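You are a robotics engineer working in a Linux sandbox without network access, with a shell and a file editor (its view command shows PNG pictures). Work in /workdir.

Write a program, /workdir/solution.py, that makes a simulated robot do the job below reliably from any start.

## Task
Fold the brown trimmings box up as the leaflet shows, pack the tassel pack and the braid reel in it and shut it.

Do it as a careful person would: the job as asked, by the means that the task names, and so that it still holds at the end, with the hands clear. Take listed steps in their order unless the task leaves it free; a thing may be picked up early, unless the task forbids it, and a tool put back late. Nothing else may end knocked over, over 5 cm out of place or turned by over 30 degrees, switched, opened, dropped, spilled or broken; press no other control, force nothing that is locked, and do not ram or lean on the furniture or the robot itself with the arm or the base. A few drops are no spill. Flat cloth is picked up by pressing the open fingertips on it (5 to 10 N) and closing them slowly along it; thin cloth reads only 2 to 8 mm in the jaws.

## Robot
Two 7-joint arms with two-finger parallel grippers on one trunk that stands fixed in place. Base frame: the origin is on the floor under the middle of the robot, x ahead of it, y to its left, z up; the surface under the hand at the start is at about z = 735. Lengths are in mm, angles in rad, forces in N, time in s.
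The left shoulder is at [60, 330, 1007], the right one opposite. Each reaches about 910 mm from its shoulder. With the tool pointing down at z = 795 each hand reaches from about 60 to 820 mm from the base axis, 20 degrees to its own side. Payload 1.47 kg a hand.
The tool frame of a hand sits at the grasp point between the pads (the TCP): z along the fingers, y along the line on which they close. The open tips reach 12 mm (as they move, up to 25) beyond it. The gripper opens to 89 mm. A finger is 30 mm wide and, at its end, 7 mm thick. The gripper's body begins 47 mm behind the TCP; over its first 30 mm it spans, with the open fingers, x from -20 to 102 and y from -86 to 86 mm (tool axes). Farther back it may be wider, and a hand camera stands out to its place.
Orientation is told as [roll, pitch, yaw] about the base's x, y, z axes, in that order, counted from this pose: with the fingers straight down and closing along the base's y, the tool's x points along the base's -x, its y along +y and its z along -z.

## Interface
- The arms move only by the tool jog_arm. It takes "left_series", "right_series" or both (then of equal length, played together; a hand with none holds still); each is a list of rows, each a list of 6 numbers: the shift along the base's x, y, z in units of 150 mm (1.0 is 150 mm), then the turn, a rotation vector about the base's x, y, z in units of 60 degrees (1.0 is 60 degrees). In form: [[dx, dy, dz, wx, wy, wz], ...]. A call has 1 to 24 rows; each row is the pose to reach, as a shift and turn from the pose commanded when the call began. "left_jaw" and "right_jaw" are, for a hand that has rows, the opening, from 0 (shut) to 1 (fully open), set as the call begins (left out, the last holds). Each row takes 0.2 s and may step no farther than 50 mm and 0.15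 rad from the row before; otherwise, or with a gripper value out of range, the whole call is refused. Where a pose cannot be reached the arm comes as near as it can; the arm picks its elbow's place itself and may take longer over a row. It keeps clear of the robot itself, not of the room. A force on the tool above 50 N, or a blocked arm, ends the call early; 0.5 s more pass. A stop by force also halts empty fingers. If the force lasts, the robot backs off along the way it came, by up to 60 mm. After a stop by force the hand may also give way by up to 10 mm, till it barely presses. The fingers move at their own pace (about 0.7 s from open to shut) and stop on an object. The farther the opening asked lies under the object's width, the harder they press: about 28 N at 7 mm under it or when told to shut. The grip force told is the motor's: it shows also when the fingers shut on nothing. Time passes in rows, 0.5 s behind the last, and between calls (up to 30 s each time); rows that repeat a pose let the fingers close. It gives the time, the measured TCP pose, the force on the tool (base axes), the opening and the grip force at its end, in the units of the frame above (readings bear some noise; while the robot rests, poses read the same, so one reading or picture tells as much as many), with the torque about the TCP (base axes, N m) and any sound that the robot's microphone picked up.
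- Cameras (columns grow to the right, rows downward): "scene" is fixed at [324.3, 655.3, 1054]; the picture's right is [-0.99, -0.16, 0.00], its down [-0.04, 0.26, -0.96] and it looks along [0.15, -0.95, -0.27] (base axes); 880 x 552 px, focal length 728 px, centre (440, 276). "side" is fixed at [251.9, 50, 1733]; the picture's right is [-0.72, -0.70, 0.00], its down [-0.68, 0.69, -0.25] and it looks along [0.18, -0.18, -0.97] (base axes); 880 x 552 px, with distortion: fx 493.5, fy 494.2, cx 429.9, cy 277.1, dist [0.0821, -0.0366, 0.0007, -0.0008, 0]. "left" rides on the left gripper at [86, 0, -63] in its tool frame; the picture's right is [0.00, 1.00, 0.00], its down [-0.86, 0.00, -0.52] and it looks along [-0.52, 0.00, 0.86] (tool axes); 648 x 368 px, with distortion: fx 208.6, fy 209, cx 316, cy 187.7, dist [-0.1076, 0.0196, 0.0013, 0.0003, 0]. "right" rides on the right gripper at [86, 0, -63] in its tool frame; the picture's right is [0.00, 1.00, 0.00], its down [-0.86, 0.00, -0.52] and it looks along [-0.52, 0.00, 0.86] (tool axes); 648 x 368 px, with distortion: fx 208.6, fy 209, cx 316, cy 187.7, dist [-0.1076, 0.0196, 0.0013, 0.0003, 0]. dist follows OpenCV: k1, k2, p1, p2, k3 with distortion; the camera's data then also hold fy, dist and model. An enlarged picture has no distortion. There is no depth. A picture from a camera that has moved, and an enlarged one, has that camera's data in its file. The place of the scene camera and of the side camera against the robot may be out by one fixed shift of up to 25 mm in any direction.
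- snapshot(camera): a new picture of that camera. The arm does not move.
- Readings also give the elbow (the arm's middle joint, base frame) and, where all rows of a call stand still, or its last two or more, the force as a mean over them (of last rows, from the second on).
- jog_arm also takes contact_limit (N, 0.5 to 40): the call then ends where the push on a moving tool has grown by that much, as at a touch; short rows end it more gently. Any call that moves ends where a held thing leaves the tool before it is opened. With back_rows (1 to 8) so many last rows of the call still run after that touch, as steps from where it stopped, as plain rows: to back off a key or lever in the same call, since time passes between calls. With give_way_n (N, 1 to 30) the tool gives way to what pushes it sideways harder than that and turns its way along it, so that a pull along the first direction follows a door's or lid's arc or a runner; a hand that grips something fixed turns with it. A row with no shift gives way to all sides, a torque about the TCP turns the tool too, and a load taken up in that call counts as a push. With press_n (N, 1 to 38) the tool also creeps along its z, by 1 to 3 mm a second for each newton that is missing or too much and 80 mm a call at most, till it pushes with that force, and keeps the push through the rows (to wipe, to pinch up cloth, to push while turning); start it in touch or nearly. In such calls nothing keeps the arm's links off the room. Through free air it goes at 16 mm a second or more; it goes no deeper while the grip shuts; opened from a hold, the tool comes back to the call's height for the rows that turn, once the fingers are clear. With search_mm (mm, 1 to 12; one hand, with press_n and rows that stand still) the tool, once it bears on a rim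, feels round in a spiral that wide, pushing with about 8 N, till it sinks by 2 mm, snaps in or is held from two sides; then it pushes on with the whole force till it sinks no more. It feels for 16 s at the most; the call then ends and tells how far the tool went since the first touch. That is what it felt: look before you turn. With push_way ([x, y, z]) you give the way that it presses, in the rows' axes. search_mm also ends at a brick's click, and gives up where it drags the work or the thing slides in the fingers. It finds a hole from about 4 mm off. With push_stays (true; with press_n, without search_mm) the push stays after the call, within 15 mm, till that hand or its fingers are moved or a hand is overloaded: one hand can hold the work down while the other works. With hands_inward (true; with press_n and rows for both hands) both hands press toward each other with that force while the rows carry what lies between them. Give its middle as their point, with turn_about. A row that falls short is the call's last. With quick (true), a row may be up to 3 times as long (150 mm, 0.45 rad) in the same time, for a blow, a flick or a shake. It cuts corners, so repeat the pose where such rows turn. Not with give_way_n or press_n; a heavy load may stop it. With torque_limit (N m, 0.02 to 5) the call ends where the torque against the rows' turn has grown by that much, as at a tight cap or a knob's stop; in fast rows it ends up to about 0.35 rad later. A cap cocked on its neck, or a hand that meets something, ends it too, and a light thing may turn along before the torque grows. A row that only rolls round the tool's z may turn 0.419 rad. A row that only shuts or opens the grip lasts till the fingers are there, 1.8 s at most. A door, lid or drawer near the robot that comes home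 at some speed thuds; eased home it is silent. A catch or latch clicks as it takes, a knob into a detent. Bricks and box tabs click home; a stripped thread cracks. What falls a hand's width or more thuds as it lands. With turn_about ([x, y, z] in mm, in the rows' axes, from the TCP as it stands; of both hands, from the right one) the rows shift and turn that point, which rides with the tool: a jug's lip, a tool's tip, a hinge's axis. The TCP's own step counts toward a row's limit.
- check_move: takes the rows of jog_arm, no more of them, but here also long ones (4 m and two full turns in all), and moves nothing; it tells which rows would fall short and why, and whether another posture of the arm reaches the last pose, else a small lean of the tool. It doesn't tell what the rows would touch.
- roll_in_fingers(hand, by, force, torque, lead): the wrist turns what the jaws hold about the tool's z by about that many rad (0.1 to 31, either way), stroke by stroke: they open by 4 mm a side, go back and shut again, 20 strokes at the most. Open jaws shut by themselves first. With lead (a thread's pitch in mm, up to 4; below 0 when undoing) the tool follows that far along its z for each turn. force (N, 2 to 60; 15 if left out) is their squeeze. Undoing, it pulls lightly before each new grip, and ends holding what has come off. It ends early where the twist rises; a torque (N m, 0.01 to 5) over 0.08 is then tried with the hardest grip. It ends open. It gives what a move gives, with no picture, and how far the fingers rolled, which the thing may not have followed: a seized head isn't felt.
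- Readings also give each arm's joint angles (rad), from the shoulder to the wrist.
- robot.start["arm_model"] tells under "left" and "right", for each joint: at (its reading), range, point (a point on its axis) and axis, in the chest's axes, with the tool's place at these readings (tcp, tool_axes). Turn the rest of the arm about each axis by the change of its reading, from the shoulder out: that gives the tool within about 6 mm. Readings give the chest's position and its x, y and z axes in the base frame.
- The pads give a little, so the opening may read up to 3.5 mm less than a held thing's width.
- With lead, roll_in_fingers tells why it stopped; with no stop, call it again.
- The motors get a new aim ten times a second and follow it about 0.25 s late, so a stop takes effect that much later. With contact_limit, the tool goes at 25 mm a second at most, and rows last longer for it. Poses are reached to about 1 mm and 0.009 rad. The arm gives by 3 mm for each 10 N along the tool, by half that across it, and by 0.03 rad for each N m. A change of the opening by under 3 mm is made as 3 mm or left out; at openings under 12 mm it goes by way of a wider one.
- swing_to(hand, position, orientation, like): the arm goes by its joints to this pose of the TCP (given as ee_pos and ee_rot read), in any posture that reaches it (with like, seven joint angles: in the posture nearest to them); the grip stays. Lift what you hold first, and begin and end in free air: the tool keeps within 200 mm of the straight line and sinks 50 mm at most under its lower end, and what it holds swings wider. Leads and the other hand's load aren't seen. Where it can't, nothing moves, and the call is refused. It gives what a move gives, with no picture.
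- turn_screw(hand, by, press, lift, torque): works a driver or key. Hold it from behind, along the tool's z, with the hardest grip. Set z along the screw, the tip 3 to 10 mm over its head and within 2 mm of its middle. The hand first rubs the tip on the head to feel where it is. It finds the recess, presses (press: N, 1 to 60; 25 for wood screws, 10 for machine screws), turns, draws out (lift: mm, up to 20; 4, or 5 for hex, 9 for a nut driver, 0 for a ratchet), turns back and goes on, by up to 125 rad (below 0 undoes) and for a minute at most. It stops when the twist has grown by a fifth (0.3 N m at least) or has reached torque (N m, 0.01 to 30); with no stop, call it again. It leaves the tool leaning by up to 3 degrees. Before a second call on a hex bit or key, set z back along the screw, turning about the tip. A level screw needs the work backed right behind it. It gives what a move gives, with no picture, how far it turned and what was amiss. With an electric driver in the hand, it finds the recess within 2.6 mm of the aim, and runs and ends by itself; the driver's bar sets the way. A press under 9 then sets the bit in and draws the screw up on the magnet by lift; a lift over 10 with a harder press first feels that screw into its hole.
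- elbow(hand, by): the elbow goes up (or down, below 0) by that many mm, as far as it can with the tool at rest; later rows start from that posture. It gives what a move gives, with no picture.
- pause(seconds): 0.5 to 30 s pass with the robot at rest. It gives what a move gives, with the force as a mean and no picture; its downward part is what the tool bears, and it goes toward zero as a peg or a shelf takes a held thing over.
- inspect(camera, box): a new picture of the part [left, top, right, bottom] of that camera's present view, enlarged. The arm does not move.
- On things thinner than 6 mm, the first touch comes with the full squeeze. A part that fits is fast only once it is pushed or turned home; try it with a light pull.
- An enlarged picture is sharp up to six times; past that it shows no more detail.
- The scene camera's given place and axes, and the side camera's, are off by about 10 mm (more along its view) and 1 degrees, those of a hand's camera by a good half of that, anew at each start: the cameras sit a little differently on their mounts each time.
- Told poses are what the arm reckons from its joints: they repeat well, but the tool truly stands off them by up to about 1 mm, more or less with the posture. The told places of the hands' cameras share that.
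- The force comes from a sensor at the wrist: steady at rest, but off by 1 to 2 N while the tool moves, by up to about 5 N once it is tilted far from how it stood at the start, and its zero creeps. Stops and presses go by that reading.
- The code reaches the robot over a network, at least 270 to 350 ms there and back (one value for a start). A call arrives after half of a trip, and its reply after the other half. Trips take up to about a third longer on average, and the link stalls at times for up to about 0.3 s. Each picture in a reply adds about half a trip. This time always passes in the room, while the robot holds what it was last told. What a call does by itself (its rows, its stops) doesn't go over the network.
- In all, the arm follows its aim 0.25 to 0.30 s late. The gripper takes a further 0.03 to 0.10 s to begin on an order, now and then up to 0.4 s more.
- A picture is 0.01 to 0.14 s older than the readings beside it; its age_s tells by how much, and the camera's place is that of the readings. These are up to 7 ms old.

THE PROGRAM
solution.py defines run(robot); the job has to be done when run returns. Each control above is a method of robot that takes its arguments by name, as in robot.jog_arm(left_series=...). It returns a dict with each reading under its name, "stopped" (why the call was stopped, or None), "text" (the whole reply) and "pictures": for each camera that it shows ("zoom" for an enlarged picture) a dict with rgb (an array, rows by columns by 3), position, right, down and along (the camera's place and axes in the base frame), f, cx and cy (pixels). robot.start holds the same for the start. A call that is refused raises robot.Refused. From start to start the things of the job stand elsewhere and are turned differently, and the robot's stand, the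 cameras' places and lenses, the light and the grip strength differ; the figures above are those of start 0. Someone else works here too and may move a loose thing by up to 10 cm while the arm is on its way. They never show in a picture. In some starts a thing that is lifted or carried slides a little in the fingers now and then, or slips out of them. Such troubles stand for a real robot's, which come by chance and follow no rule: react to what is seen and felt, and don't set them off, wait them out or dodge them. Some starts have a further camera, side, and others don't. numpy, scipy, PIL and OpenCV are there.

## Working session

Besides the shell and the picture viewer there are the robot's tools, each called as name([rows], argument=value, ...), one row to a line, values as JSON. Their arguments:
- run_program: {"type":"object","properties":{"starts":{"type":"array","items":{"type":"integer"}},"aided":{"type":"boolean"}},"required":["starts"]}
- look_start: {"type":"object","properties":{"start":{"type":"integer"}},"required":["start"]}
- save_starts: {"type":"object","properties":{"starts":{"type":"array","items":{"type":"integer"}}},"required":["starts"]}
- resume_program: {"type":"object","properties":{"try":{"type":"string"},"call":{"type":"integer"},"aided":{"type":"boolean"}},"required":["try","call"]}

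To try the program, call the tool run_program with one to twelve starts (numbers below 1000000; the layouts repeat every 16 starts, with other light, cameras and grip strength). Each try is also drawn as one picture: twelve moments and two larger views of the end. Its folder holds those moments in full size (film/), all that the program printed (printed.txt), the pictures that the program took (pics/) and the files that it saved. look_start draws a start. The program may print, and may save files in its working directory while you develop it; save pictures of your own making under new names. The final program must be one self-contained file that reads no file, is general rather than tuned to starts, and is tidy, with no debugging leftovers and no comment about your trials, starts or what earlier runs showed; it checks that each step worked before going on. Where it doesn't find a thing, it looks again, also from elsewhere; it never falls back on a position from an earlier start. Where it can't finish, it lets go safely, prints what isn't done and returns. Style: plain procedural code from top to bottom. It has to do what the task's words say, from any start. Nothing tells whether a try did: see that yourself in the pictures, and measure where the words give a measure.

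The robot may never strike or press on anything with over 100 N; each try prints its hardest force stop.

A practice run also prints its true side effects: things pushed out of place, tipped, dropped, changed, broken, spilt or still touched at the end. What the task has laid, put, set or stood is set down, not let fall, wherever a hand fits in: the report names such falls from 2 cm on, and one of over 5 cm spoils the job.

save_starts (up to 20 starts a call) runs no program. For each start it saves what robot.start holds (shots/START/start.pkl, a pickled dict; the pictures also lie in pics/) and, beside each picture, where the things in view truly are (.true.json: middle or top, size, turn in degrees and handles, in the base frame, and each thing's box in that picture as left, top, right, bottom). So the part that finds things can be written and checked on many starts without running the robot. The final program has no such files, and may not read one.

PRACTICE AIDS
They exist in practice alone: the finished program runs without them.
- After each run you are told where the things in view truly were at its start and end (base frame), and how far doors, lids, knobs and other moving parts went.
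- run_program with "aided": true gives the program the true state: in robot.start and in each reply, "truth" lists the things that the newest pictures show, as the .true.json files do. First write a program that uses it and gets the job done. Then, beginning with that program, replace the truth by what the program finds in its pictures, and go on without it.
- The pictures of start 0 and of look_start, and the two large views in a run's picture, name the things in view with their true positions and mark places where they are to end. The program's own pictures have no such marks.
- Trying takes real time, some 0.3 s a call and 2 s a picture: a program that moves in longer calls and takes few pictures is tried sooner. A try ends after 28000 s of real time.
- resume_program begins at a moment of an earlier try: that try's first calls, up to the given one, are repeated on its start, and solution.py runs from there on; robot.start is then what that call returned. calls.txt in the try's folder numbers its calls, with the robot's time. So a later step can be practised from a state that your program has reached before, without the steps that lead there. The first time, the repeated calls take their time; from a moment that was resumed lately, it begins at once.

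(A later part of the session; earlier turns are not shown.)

View /tmp/end47.png

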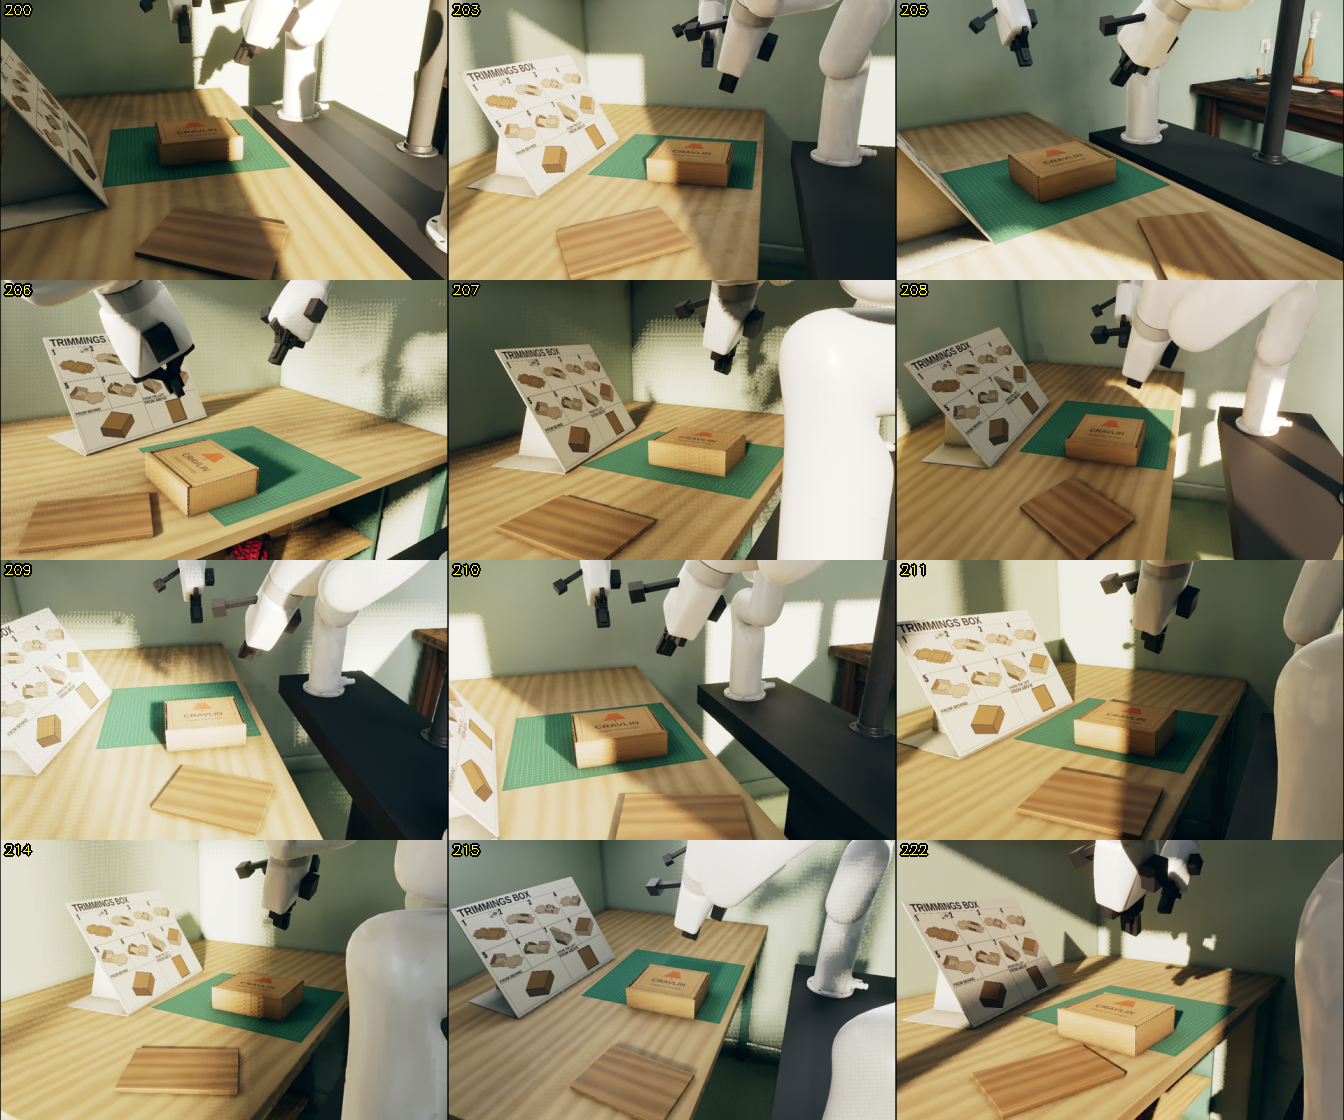

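View /tmp/in47.png

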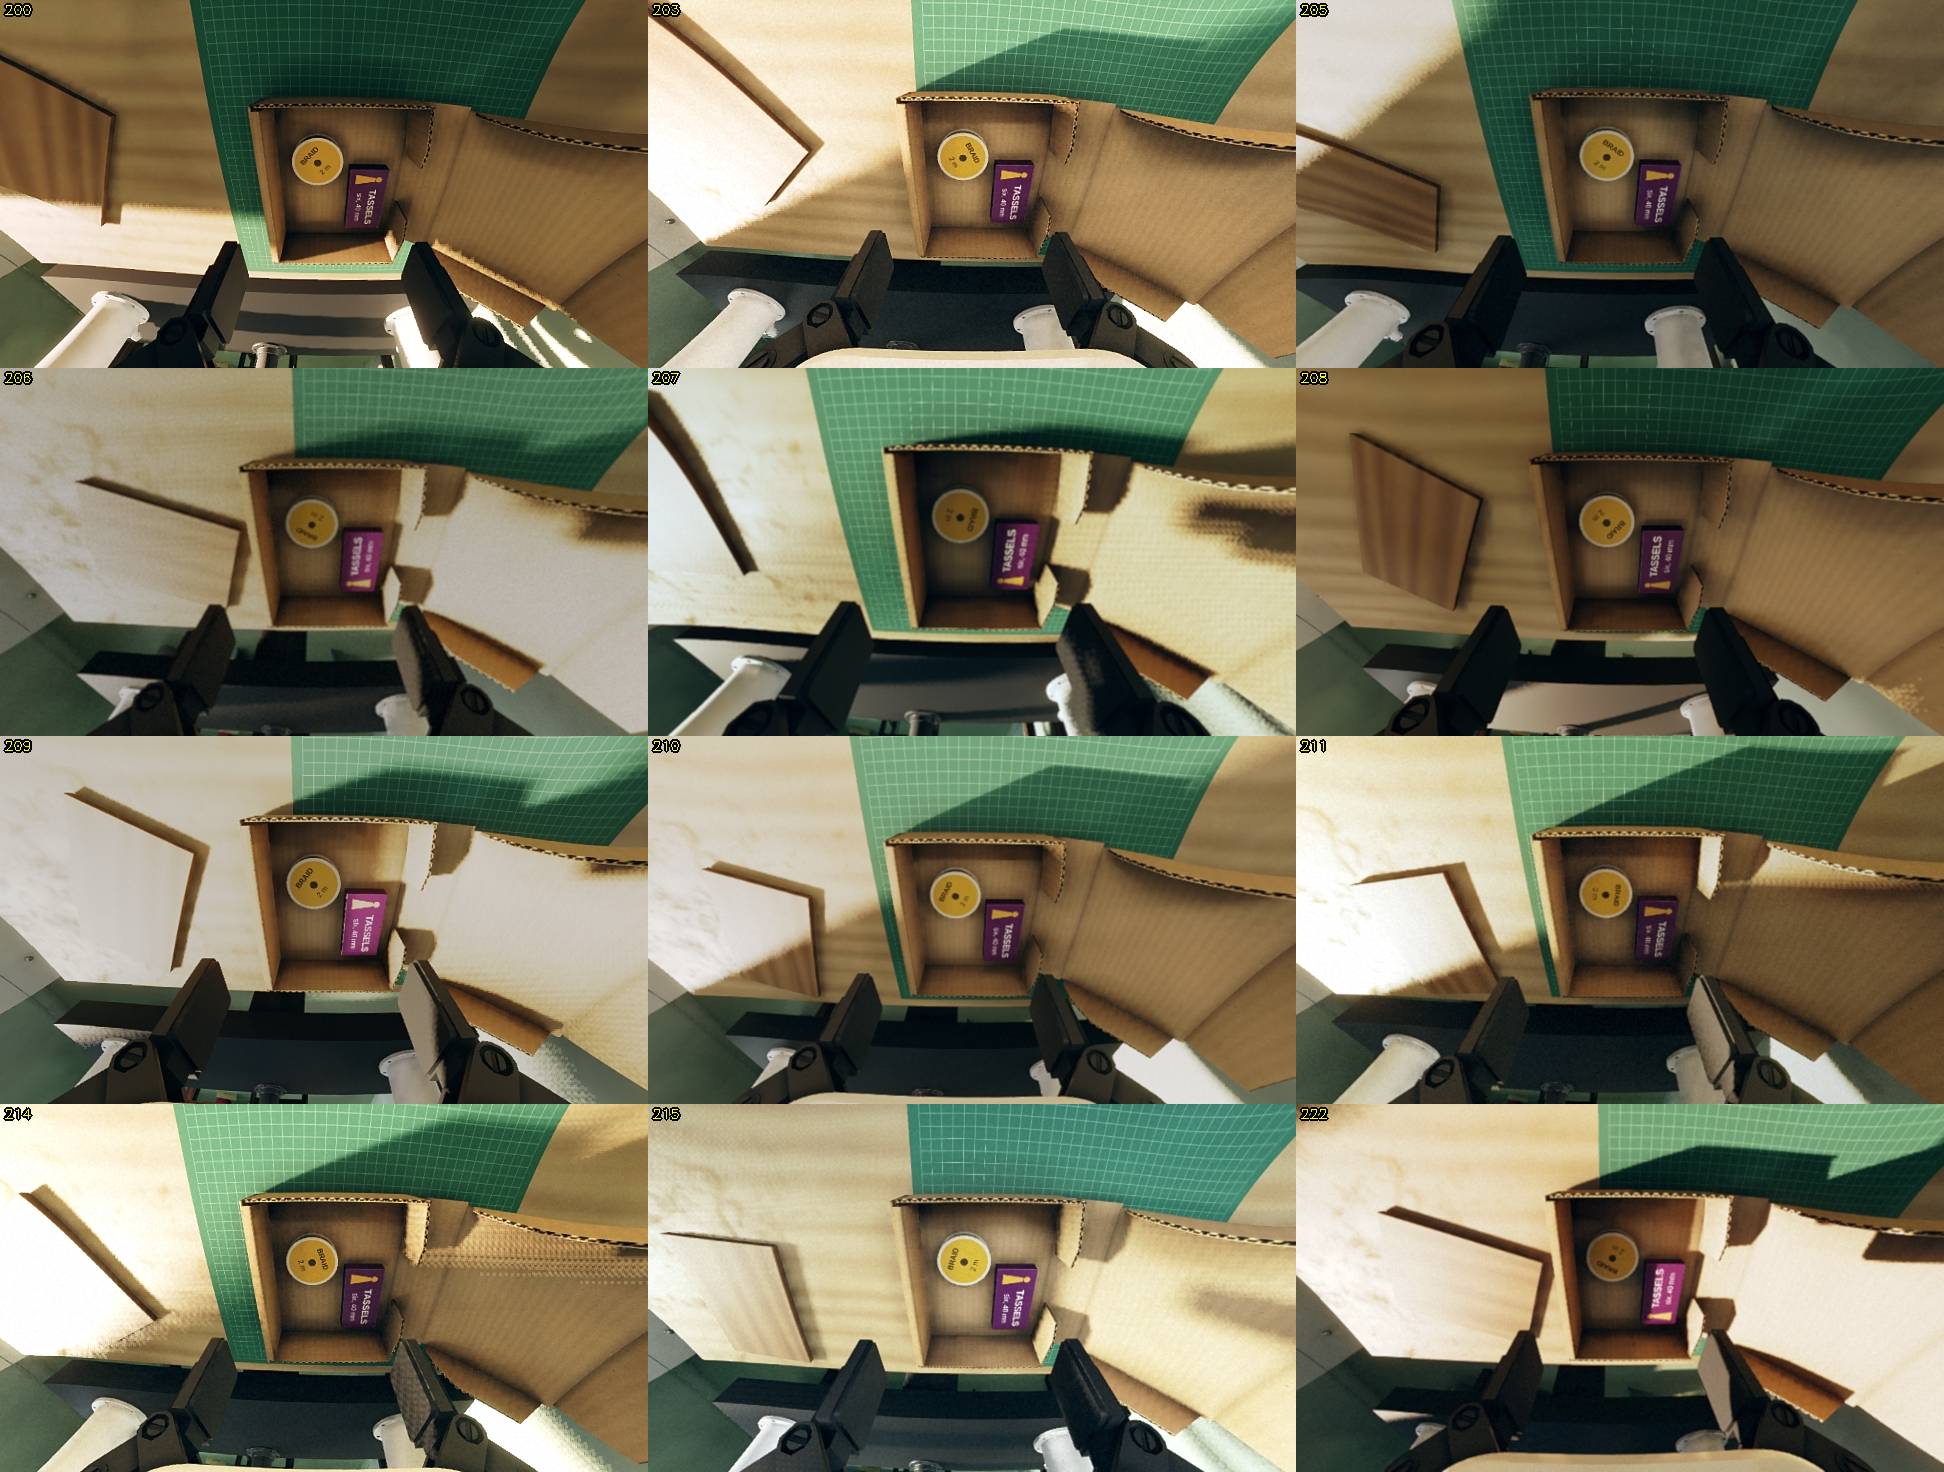

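View /tmp/last47.png

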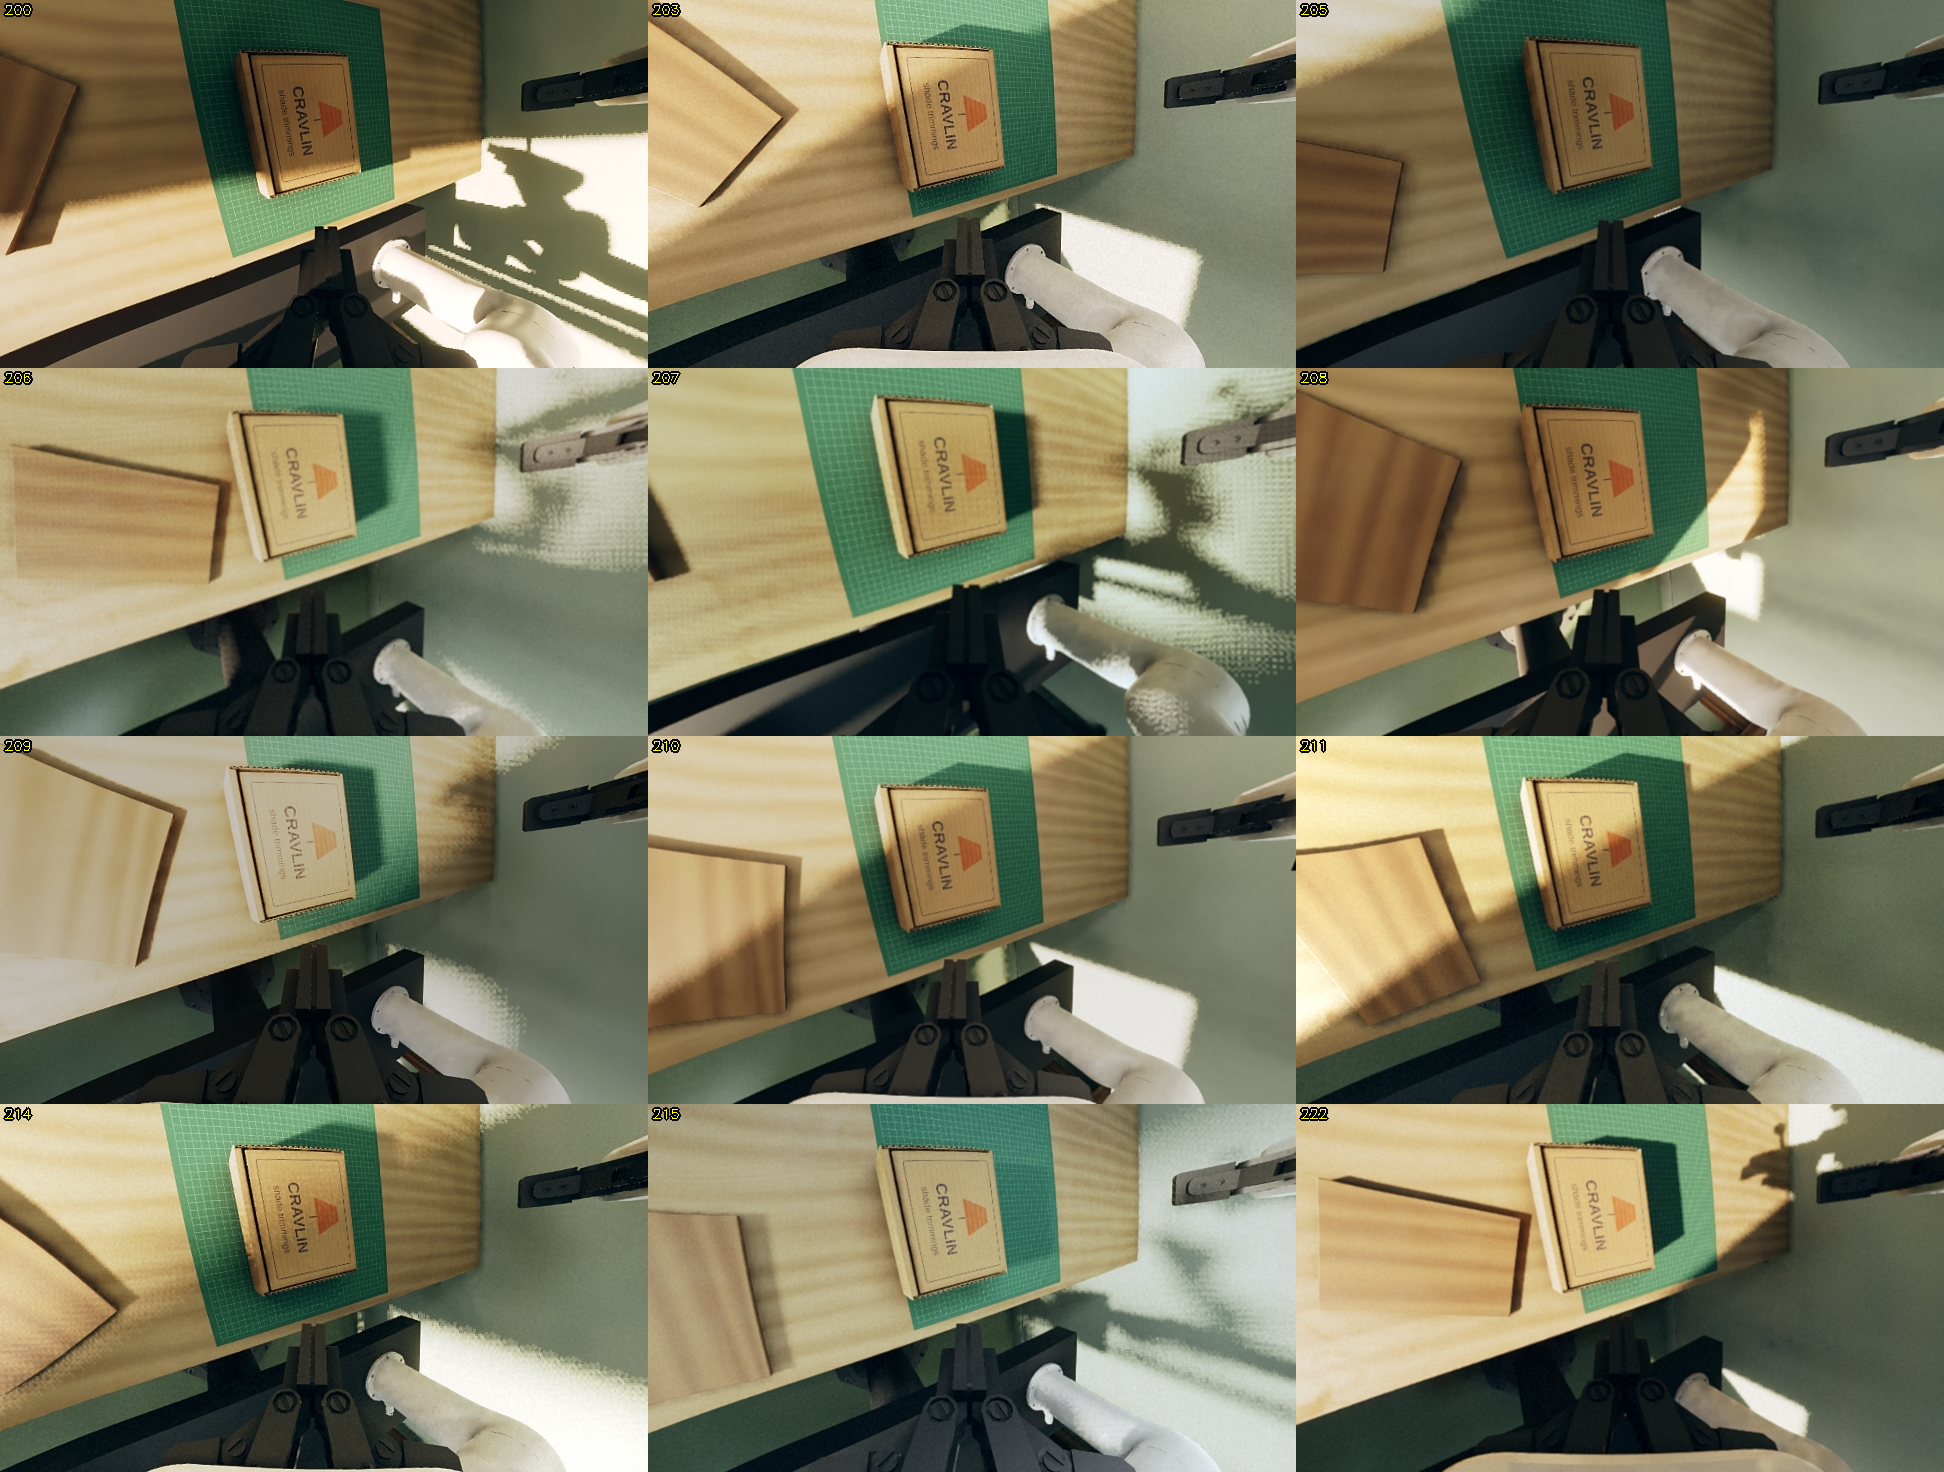

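```bash
cd /workdir; sed -n 1,520p solution.py
```

```text
"""Fold the trimmings box, pack the tassel pack and the braid reel in it, and shut it.

Lengths are in mm and angles in degrees. Places on the box are given in its own frame:
the origin lies on the table under the middle of its floor, u points away from the robot,
v toward the front wall (the robot's left) and z up.
"""
import cv2
import numpy as np
from scipy.ndimage import maximum_filter
from scipy.spatial.transform import Rotation

HANDS = ("left", "right")
TABLE = 735.0
UP = np.array([0.0, 0.0, 1.0])
POINTING_DOWN = np.diag([-1.0, 1.0, -1.0])

# The width at which each thing is gripped, its place in the box and the yaw of the hand there.
THINGS = {"tassel pack": (45, (-25, -38), 180), "braid reel": (56, (26, 18), 270)}

state = {}


# ---------------------------------------------------------------- geometry

def vec(*values):
    return np.array(values, float)


def cos_sin(angle):
    return np.cos(np.radians(angle)), np.sin(np.radians(angle))


def turned(axis, angle):
    return Rotation.from_rotvec(np.radians(angle) * vec(*axis)).as_matrix()


def turn_between(start, end):
    """The rotation vector, in radians, that takes one set of axes to another."""
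    return Rotation.from_matrix(end @ start.T).as_rotvec()


def wrist(yaw, to_v=0, to_u=0):
    """The turn of a hand: its yaw, then how far its wrist leans toward +v and toward +u."""
    return turned((0, 1, 0), to_u) @ turned((1, 0, 0), -to_v) @ turned(UP, yaw)


def to_base(points, frame=None):
    """Points of a frame (x, y, yaw) that lies on the table, by default the box's."""
    x, y, yaw = state["box"] if frame is None else frame
    return np.asarray(points, float) @ turned(UP, yaw).T + (x, y, TABLE)


def to_box(points, frame=None):
    x, y, yaw = state["box"] if frame is None else frame
    return (np.asarray(points, float) - (x, y, TABLE)) @ turned(UP, yaw)


def tip_length(opening):
    """How far the fingertips reach beyond the TCP."""
    return np.sqrt(55 ** 2 - (opening / 2 - 9) ** 2) - 29.9


def aim(point, turn, flank=0, opening=0, frame=None):
    """The TCP pose that puts the fingertips, or a flank of theirs along the tool's x, at a point."""
    frame = state["box"] if frame is None else frame
    axes = turned(UP, frame[2]) @ turn @ POINTING_DOWN
    return to_base(point, frame) - axes @ (flank, 0, tip_length(opening)), axes


# ---------------------------------------------------------------- moving the arms

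def call(control, **arguments):
    reply = getattr(state["robot"], control)(**arguments)
    if "left_ee_pos" in reply:
        state["reading"] = reply
    state["clicks"] += sum(line.count("click") for line in reply["text"].splitlines() if line.startswith("heard"))
    return reply


def measured(hand):
    reading = state["reading"]
    axes = Rotation.from_euler("xyz", reading[hand + "_ee_rot"]).as_matrix() @ POINTING_DOWN
    return vec(*reading[hand + "_ee_pos"]), axes


def opening_of(hand):
    return state["reading"][hand + "_gripper_width"]


def force_on(hand):
    return vec(*state["reading"][hand + "_wrist_force"])


def fingertip(hand):
    position, axes = measured(hand)
    return position + axes[:, 2] * tip_length(opening_of(hand))


def forward(hand, joints):
    """The TCP pose at these joint angles, with a point on each joint's axis and that axis."""
    model = state["arms"][hand]
    turn, shift, points, axes = np.eye(3), state["chest"], [], []
    for axis, point, change in zip(model["axis"], model["point"], np.subtract(joints, model["at"])):
        points.append(turn @ point + shift)
        axes.append(turn @ axis)
        step = turned(axis, np.degrees(change))
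        shift = shift + turn @ (point - step @ point)
        turn = turn @ step
    return turn @ model["tcp"] + shift, turn @ np.transpose(model["tool_axes"]), np.array(points), np.array(axes)


def posture(hand, pose):
    """Joint angles for a pose, elbow up and well inside the joints' ranges; None if there are none."""
    model = state["arms"][hand]
    low, high = np.transpose(model["range"])
    way = pose[0] - model["point"][0]
    bearing = np.arctan2(way[1], way[0])
    roll = (np.arctan2(-pose[1][1, 0], -pose[1][0, 0]) - bearing) % (2 * np.pi) - np.pi
    mirror = 1 if hand == "left" else -1
    rolls = [roll] if abs(roll) < 1.9 else [roll, roll - np.sign(roll) * 2 * np.pi]
    free = [0, 1, 3, 4, 5, 6]
    best, best_margin = None, 0.0
    for swivel in (0.0, 0.3, -0.3, 0.6, -0.6):
        for roll in rolls:
            joints = vec(-mirror * bearing, 0, swivel, 1.6, 0, 1.2, mirror * roll)
            for _ in range(30):
                position, axes, points, hinges = forward(hand, joints)
                miss = np.r_[(pose[0] - position) / 300, turn_between(axes, pose[1])]
                if np.linalg.norm(miss) < 1e-3:
                    margin = np.minimum(joints - low, high - joints).min() - 0.2 * abs(swivel)
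                    if margin > best_margin:
                        best, best_margin = joints, margin
                    break
                slope = np.r_[np.cross(hinges, position - points).T / 300, hinges.T][:, free]
                step = np.linalg.solve(slope.T @ slope + 1e-3 * np.eye(6), slope.T @ miss)
                joints[free] += step * min(1, 0.4 / abs(step).max())
        if best_margin > 0.4:
            break
    return best


def give(hand, force):
    """How far the tool yields to a force, from the springiness of the joints and of the hand."""
    position, axes, points, hinges = forward(hand, state["reading"][hand + "_joint angles"])
    levers = np.cross(hinges, position + 20 * axes[:, 2] - points).T
    stiffness = vec(1.5, 1.5, 1, 1, 1, 0.8, 0.8) * 1e6
    return (levers / stiffness) @ levers.T @ force + 0.15 * (force + axes[:, 2] * (force @ axes[:, 2]))


def rows_along(paths, step):
    """Cut the hands' paths into rows that are short enough and keep in step with each other."""
    rows = {hand: [state["told"][hand]] for hand in paths}
    for index in range(max(len(path) for path in paths.values())):
        legs = {}
        for hand, path in paths.items():
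            (start, start_axes), (end, end_axes) = rows[hand][-1], path[min(index, len(path) - 1)]
            legs[hand] = start, start_axes, end - start, turn_between(start_axes, end_axes)
        count = int(max(max(np.linalg.norm(leg[2]) / step, np.linalg.norm(leg[3]) / 0.14) for leg in legs.values())) + 1
        for hand, (start, start_axes, shift, turn) in legs.items():
            for part in np.arange(1, count + 1) / count:
                rows[hand].append((start + part * shift, Rotation.from_rotvec(part * turn).as_matrix() @ start_axes))
    return {hand: poses[1:] for hand, poses in rows.items()}


def move(paths, step=40, wait=0, opening=None, **options):
    """Take hands through lists of poses. Only a touch that was asked for may end this early."""
    rows = {hand: poses + poses[-1:] * wait for hand, poses in rows_along(paths, step).items()}
    for first in range(0, max(len(poses) for poses in rows.values()), 24):
        arguments = dict(options)
        for hand, poses in rows.items():
            start, start_axes = state["told"][hand]
            arguments[hand + "_series"] = [
                np.r_[(position - start) / 150, turn_between(start_axes, axes) * 3 / np.pi].tolist()
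                for position, axes in poses[first:first + 24]]
            if opening is not None and first == 0:
                arguments[hand + "_jaw"] = min(opening / 89, 1.0)
        reply = call("jog_arm", **arguments)
        short = "out of reach" in reply["text"]
        for hand, poses in rows.items():
            state["told"][hand] = poses[first:first + 24][-1]
            if reply["stopped"] or short:
                state["told"][hand] = measured(hand)
            elif "press_n" in options:
                yielded = give(hand, force_on(hand))
                state["told"][hand] = measured(hand)[0] - yielded, state["told"][hand][1]
        if short:
            raise RuntimeError("a pose was out of reach")
        if reply["stopped"] and "contact_limit" not in options:
            raise RuntimeError(f"a move was stopped: {reply['stopped']}")
        if reply["stopped"]:
            break
    return reply


def go(hand, *poses, **options):
    return move({hand: list(poses) or [state["told"][hand]]}, **options)


def take_bearings(hand):
    """In free air the hand is where it was told to be: drop what error the bookkeeping has gathered."""
    (position, axes), (told, told_axes) = measured(hand), state["told"][hand]
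    state["told"][hand] = (position if np.linalg.norm(position - told) > 1.2 else told,
                           axes if np.linalg.norm(turn_between(told_axes, axes)) > 0.008 else told_axes)


def insist(hand, pose):
    """Make up for what the arm yields under a load."""
    for _ in range(3):
        miss = pose[0] - measured(hand)[0]
        if np.linalg.norm(miss) < 1.2 or np.linalg.norm(force_on(hand)) > 25:
            return
        go(hand, (state["told"][hand][0] + miss, pose[1]))


def press(hand, force, way, wait=4, **options):
    way = turned(UP, state["box"][2]) @ way
    return go(hand, wait=wait, press_n=force, push_way=(way / np.linalg.norm(way)).tolist(), **options)


def bear_down(hand, force, brace=(0, 0), wait=5):
    """Press down and keep it up. Creeping the way that the arm yields leaves no side force but `brace`."""
    push = turned(UP, state["box"][2]) @ (*brace, -force)
    way = give(hand, push)
    way /= np.linalg.norm(way)
    return go(hand, wait=wait, press_n=float(push @ way), push_way=way.tolist(), push_stays=True)


def rise(hands, height=100):
    """Take the load off the hands, then lift their fingertips straight up to a height over the table."""
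    paths = {}
    for hand in hands:
        position, axes = measured(hand)[0], state["told"][hand][1]
        lift = max(TABLE + height - fingertip(hand)[2], 2)
        paths[hand] = [(position + UP * part, axes) for part in (0, 2, lift)]
    move(paths)
    for hand in hands:
        take_bearings(hand)


def swing(hand, pose):
    """Go to a pose in free air, by the joints if the wrist has far to turn or the posture has drifted."""
    joints = posture(hand, pose)
    if joints is None:
        raise RuntimeError("a pose was out of reach")
    if abs(joints - state["reading"][hand + "_joint angles"]).max() > 0.3:
        orientation = Rotation.from_matrix(pose[1] @ POINTING_DOWN).as_euler("xyz")
        reply = call("swing_to", hand=hand, position=pose[0].tolist(), orientation=orientation.tolist(),
                     like=joints.tolist())
        state["told"][hand] = measured(hand) if reply["stopped"] else pose
        if reply["stopped"]:
            raise RuntimeError(f"a move was stopped: {reply['stopped']}")
    elif not (np.allclose(pose[0], state["told"][hand][0]) and np.allclose(pose[1], state["told"][hand][1])):
        go(hand, pose)


def within_reach(hand, pose):
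    """A pose in free air, drawn toward the space ahead of the shoulder as far as the arm needs."""
    position, axes = pose
    way = (vec(*state["arms"][hand]["point"][0]) + (400, 0, 0) - position) * (1, 1, 0)
    nearer = ((position + part * way, axes) for part in (0, 0.1, 0.2, 0.3))
    return next((other for other in nearer if posture(hand, other) is not None), pose)


def travel(poses, opening=None):
    """Bring the hands through free air to poses that lie well apart; large turns are made once they are there."""
    poses = {hand: within_reach(hand, pose) for hand, pose in poses.items()}
    paths = {}
    for hand, (position, axes) in poses.items():
        present = state["told"][hand][1]
        near = np.linalg.norm(turn_between(present, axes)) < 0.7
        paths[hand] = [(position, axes if near else present)]
    move(paths, step=48, opening=opening)
    for hand, pose in poses.items():
        swing(hand, pose)
        take_bearings(hand)


# ---------------------------------------------------------------- a model of the box

def both_halves(*half):
    return [*half, *[(-u, v) for u, v in half[::-1]]]


def lay_out_panels():
    """For each panel: the panel it hangs on, the way out from its crease, and its outline, which ends in the crease."""
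    panels = {
        "floor": (None, (0, 1), both_halves((91.5, -76.6), (91.5, 76.7))),
        "front wall": ("floor", (0, 1), both_halves((92.9, 76.7), (92.9, 131.7))),
        "wall top": ("front wall", (0, 1), both_halves((92.9, 131.7), (92.9, 138.4))),
        "inner wall": ("wall top", (0, 1), both_halves((89, 138.4), (86, 191.8), (67, 191.8), (67, 194.8),
                                                       (33.5, 194.8), (33.5, 191.8))),
        "back wall": ("floor", (0, -1), both_halves((91.7, -76.6), (91.7, -131.6))),
        "lid": ("back wall", (0, -1), both_halves((87, -131.6), (87, -274.8))),
        "flap": ("lid", (0, -1), both_halves((82.9, -274.8), (71, -323))),
    }
    side = vec((91.5, -73.2), (146.8, -73.2), (146.8, 73.2), (91.5, 73.2))
    ear = vec((145, 73.2), (145, 114), (135.2, 133.7), (95, 133.7), (95, 73.2))
    wing = vec((87, -139), (97, -141), (107.5, -147.5), (118, -160), (134.8, -190), (134.8, -252), (87, -269))
    for where, sign in (("far", 1), ("near", -1)):
        panels[where + " side"] = ("floor", (sign, 0), side * (sign, 1))
        panels[where + " front ear"] = (where + " side", (0, 1), ear * (sign, 1))
        panels[where + " back ear"] = (where + " side", (0, -1), ear * (sign, -1))
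        panels[where + " wing"] = ("lid", (sign, 0), wing * (sign, 1))
    return panels


def draw_blank():
    """A map of the flat blank, four pixels to the mm, that holds each panel's number."""
    blank = np.full((2 * BLANK_REACH, 2 * BLANK_REACH), 255, np.uint8)
    for number, (_, _, outline) in enumerate(PANELS.values()):
        cv2.fillPoly(blank, [np.round(4 * vec(*outline) + BLANK_REACH).astype(np.int32)], number)
    return blank


def panel_at(points):
    cells = np.clip(np.round(4 * points[:, :2]) + BLANK_REACH, 0, 2 * BLANK_REACH - 1).astype(int)
    return BLANK[cells[:, 1], cells[:, 0]]


def dashes(corners, height):
    """Short strokes along a line through these corners, each as a pair of points."""
    strokes = []
    for start, end in zip(vec(*corners), vec(*corners[1:])):
        length = np.linalg.norm(end - start)
        for along in np.linspace(2, length - 2, int(length / 4)):
            strokes.append([(*(start + (end - start) * (along + more) / length), height) for more in (0, 1)])
    return np.reshape(strokes, (-1, 2, 3))


def cut_edges(name):
    """Strokes along both rims of a panel's cut edges; the floor has only those of its slots."""
    if name == "floor":
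        slot = vec((32, 68), (68.8, 68), (68.8, 72.4), (32, 72.4), (32, 68))
        return np.concatenate([dashes(slot * (sign, 1), THICKNESS) for sign in (1, -1)])
    strokes = np.concatenate([dashes(PANELS[name][2], height) for height in (0, THICKNESS)])
    aside = 0.8 * np.cross(strokes[:, 1] - strokes[:, 0], UP)
    return strokes[(panel_at(strokes[:, 0] + aside) == 255) | (panel_at(strokes[:, 0] - aside) == 255)]


def crease_edges(name):
    """Strokes along the outer and the inner corner that a panel's crease makes once it is folded."""
    _, out, outline = PANELS[name]
    ends = vec(outline[0], outline[-1])
    return np.concatenate([dashes(ends - 0.8 * vec(*out), 0), dashes(ends + 1.6 * vec(*out), THICKNESS)])


THICKNESS = 2.8
BLANK_REACH = 1320
PANELS = lay_out_panels()
BLANK = draw_blank()
EDGES = {name: cut_edges(name) for name in PANELS}
FOLDED_EDGES = {name: np.concatenate([EDGES[name], crease_edges(name)]) for name in PANELS}
RIMS = {name: dashes([*outline, outline[0]], THICKNESS / 2)[:, 0] for name, (_, _, outline) in PANELS.items()}


def hangs_on(name, others):
    return name in others or (name is not None and hangs_on(PANELS[name][0], others))


def folded(angles):
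    """The turn and the shift that take each panel from the flat blank to its place."""
    places = {None: (np.eye(3), np.zeros(3))}
    for name, (parent, out, outline) in PANELS.items():
        turn, shift = places[parent]
        crease, fold = vec(*outline[0], THICKNESS / 2), turned((out[1], -out[0], 0), angles[name])
        places[name] = turn @ fold, shift + turn @ (crease - fold @ crease)
    return places


def in_place(points, places):
    """Points that are given panel by panel on the flat blank, in the frame of the folded box."""
    return np.concatenate([flat @ places[name][0].T + places[name][1] for name, flat in points.items()])


def edges_in_sight(view, box, angles, names):
    """For each of these panels, the strokes that no card hides from a view."""
    places, eye = folded(angles), to_box(camera_of(view)[0], box)
    strokes = {name: (FOLDED_EDGES if angles[name] > 45 else EDGES)[name] for name in names}
    spots = in_place(strokes, places)[:, 0]
    hidden = np.zeros(len(spots), bool)
    for number, name in enumerate(PANELS):
        turn, shift = places[name]
        points, origin = (spots - shift) @ turn, (eye - shift) @ turn
        behind = (THICKNESS if origin[2] > THICKNESS / 2 else 0) - points[:, 2]
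        part = behind / (origin[2] - points[:, 2] + 1e-9)
        pierced = panel_at(points + part[:, None] * (origin - points)) == number
        hidden |= pierced & (abs(behind) > 0.1) & (part > 0) & (part < 1)
    ends = np.cumsum([len(flat) for flat in strokes.values()])
    return {name: flat[~gone] for (name, flat), gone in zip(strokes.items(), np.split(hidden, ends))}


# ---------------------------------------------------------------- seeing

FLAT = dict.fromkeys(PANELS, 0.0)
FAINT_EDGE = 0.015                          # change of brightness from pixel to pixel
MOUNT_ERROR = (5, 5, 7, 0.5, 0.5, 0.5)
SHUT_FINGERS = both_halves((11, 31), (16, -8), (32, -16), (65, -34), (95, -50), (95, -80))


def camera_of(view, mount=None):
    """The place and the axes of a view's camera, with the error of its mount (a shift and a turn) taken out."""
    mount = state["mounts"][view["hand"]] if mount is None else mount
    axes = vec(view["right"], view["down"], view["along"])
    return view["position"] + mount[:3] @ axes, Rotation.from_rotvec(np.radians(mount[3:])).as_matrix() @ axes


def project(view, points, mount=None):
    """The pixels of points in the base frame, as complex numbers."""
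    position, axes = camera_of(view, mount)
    x, y, depth = np.moveaxis(((points - position) @ axes.T).astype(np.float32), -1, 0)
    depth = np.maximum(depth, 0.4 * np.hypot(x, y))
    x, y = x / depth, y / depth
    k1, k2, p1, p2, k3 = map(float, view["dist"])
    square = x * x + y * y
    scale = 1 + square * (k1 + square * (k2 + square * k3)) + 2 * (p1 * y + p2 * x)
    x, y = x * scale + p2 * square, y * scale + p1 * square
    return view["cx"] + view["f"] * x + 1j * (view["cy"] + view["fy"] * y)


def blurred(image, sigma):
    return cv2.GaussianBlur(image, (0, 0), sigma)


def sample(image, pixels):
    if pixels.size == 0:
        return np.zeros(pixels.shape + image.shape[2:])
    places = np.atleast_2d(pixels).astype(np.complex64)
    values = cv2.remap(image, places.real.copy(), places.imag.copy(), cv2.INTER_LINEAR)
    return values.reshape(pixels.shape + image.shape[2:])


def slopes_of(image):
    return [cv2.Scharr(image, cv2.CV_32F, *order) / 32 for order in ((1, 0), (0, 1))]


def prepare_view(picture, hand, tool):
    """Add maps to a picture: where the bare mat shows, and each pixel's edge as a vector at twice its angle."""
    view = {"fy": picture["f"], "dist": np.zeros(5), **picture, "hand": hand}
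    rgb = blurred(view["rgb"].astype(np.float32), 0.7)
    across, down = slopes_of(rgb) / (blurred(rgb.mean(2), 3)[..., None] + 25)
    edges = np.dstack([(down ** 2 - across ** 2).mean(2), -2 * (across * down).mean(2)])
    edges /= cv2.dilate((down ** 2 + across ** 2).mean(2), np.ones((3, 3)))[..., None] + FAINT_EDGE ** 2
    green = np.uint8(rgb[..., 0] + 6 < 0.9 * rgb[..., 1])
    mat = cv2.erode(cv2.morphologyEx(green, cv2.MORPH_CLOSE, np.ones((5, 5))), np.ones((5, 5)))
    outline = project(view, tool[0] + vec(*[(15, y, z) for y, z in SHUT_FINGERS]) @ tool[1].T)
    fingers = cv2.fillPoly(np.zeros_like(mat), [np.int32(np.c_[outline.real, outline.imag])], 1)
    edges[(mat | fingers) > 0] = 0
    view.update(edges=edges, mat=np.float32(mat > fingers))
    for scale, sigma in (("fine", 0.8), ("coarse", 2.5)):
        standing_out = (blurred(edges, sigma) - blurred(edges, 4 * sigma)) * (1 + sigma)
        view[scale] = np.dstack([standing_out, blurred(view["mat"], sigma)])
    return view


def take_view(hand):
    return prepare_view(call("snapshot", camera=hand)["pictures"][hand], hand, measured(hand))


def agreement(view, strokes, scale):
    """How well each stroke lies on an edge that runs its way. Strokes on the bare mat count against."""
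    pixels = project(view, strokes)
    run = pixels[..., 1] - pixels[..., 0]
    doubled = (run / (abs(run) + 1e-6)) ** 2
    seen = sample(view[scale], pixels[..., 0])
    return (seen[..., 0] * doubled.real + seen[..., 1] * doubled.imag - 0.5 * seen[..., 2]) * np.minimum(abs(run), 1)


def fit_of(views, box, angles, names=PANELS, scale="fine"):
    """How well these panels fit the views: their edges count for them, and any mat that they should hide against."""
    fit, places = 0, folded(angles)
    for view in views:
        fit += agreement(view, to_base(in_place(edges_in_sight(view, box, angles, names), places), box), scale).sum()
        card = np.zeros_like(view["mat"])
        for name in names:
            rim = project(view, to_base(in_place({name: RIMS[name]}, places), box))
            cv2.fillPoly(card, [np.int32(np.c_[rim.real, rim.imag].round())], 1)
        fit -= (card * view["mat"]).sum() / 30
    return fit


def settle(views, box, angles, names=PANELS, play=0, calibrate=False):
    """Pull the model onto the nearest edges. Creases give by about `play`, the cameras' mounts with `calibrate`."""
    values = np.r_[box, state["mounts"]["left"], state["mounts"]["right"], [angles[name] for name in PANELS]]
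    leeway = np.r_[100, 100, 30, calibrate * vec(*2 * MOUNT_ERROR), [play * (abs(angles[name]) > 4) for name in PANELS]]
    usual, free = np.r_[box, np.zeros(12), values[15:]], np.flatnonzero(leeway)
    strokes = [edges_in_sight(view, box, angles, names) for view in views]

    def pixels_at(values):
        places, mounts = folded(dict(zip(PANELS, values[15:]))), {"left": values[3:9], "right": values[9:15]}
        return [project(view, to_base(in_place(flat, places), values[:3]), mounts[view["hand"]])
                for view, flat in zip(views, strokes)]

    start = np.concatenate(pixels_at(values))
    run = start[:, 1] - start[:, 0]
    moves = [np.concatenate(pixels_at(values + 0.1 * step))[:, 0] - start[:, 0] for step in np.eye(len(values))[free]]
    slopes = 10 * (moves * run.conj()).imag.T / (abs(run[:, None]) + 1e-6)
    for width in np.geomspace(7, 1.1, 40) if calibrate else np.geomspace(4, 1.1, 14):
        offsets, seen = width * np.linspace(-2.5, 2.5, 25), []
        for view, pixels in zip(views, pixels_at(values)):
            way = np.exp(1j * np.angle(pixels[:, 1:] - pixels[:, :1]))
            seen.append(sample(view["edges"], pixels[:, :1] + 1j * way * offsets) @ (1, 1j) / way ** 2)
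        seen = np.concatenate(seen)
        pull = np.maximum(seen.real - abs(seen.imag), 0) ** 2 * np.exp(-0.5 * (offsets / width) ** 2)
        weighted = slopes.T * pull.max(1) * np.minimum(abs(run), 1)
        stiffness = (2 / leeway[free]) ** 2
        load = weighted @ (pull @ offsets / (pull.sum(1) + 1e-9)) + stiffness * (usual - values)[free]
        values[free] += np.linalg.solve(weighted @ slopes + np.diag(stiffness), load)
    state["mounts"] = {"left": values[3:9], "right": values[9:15]}
    return values[:3], dict(zip(PANELS, values[15:]))


def likely_poses(views, around, reach, turn, angles, names=PANELS):
    """The poses of the box, within a reach and a turn of another, at which these panels fit best at a rough look."""
    steps, yaws = np.arange(-reach, reach + 1, 8), np.arange(-turn, turn + 1, 3)
    shifts = np.stack(np.meshgrid(steps, steps, [0], indexing="ij"), -1).reshape(-1, 1, 1, 3)
    fits = np.zeros((len(yaws), len(steps), len(steps)))
    for view in views:
        strokes = in_place(edges_in_sight(view, around, angles, names), folded(angles))
        strokes = strokes[::len(strokes) // 140 + 1]
        for layer, yaw in zip(fits, yaws):
```

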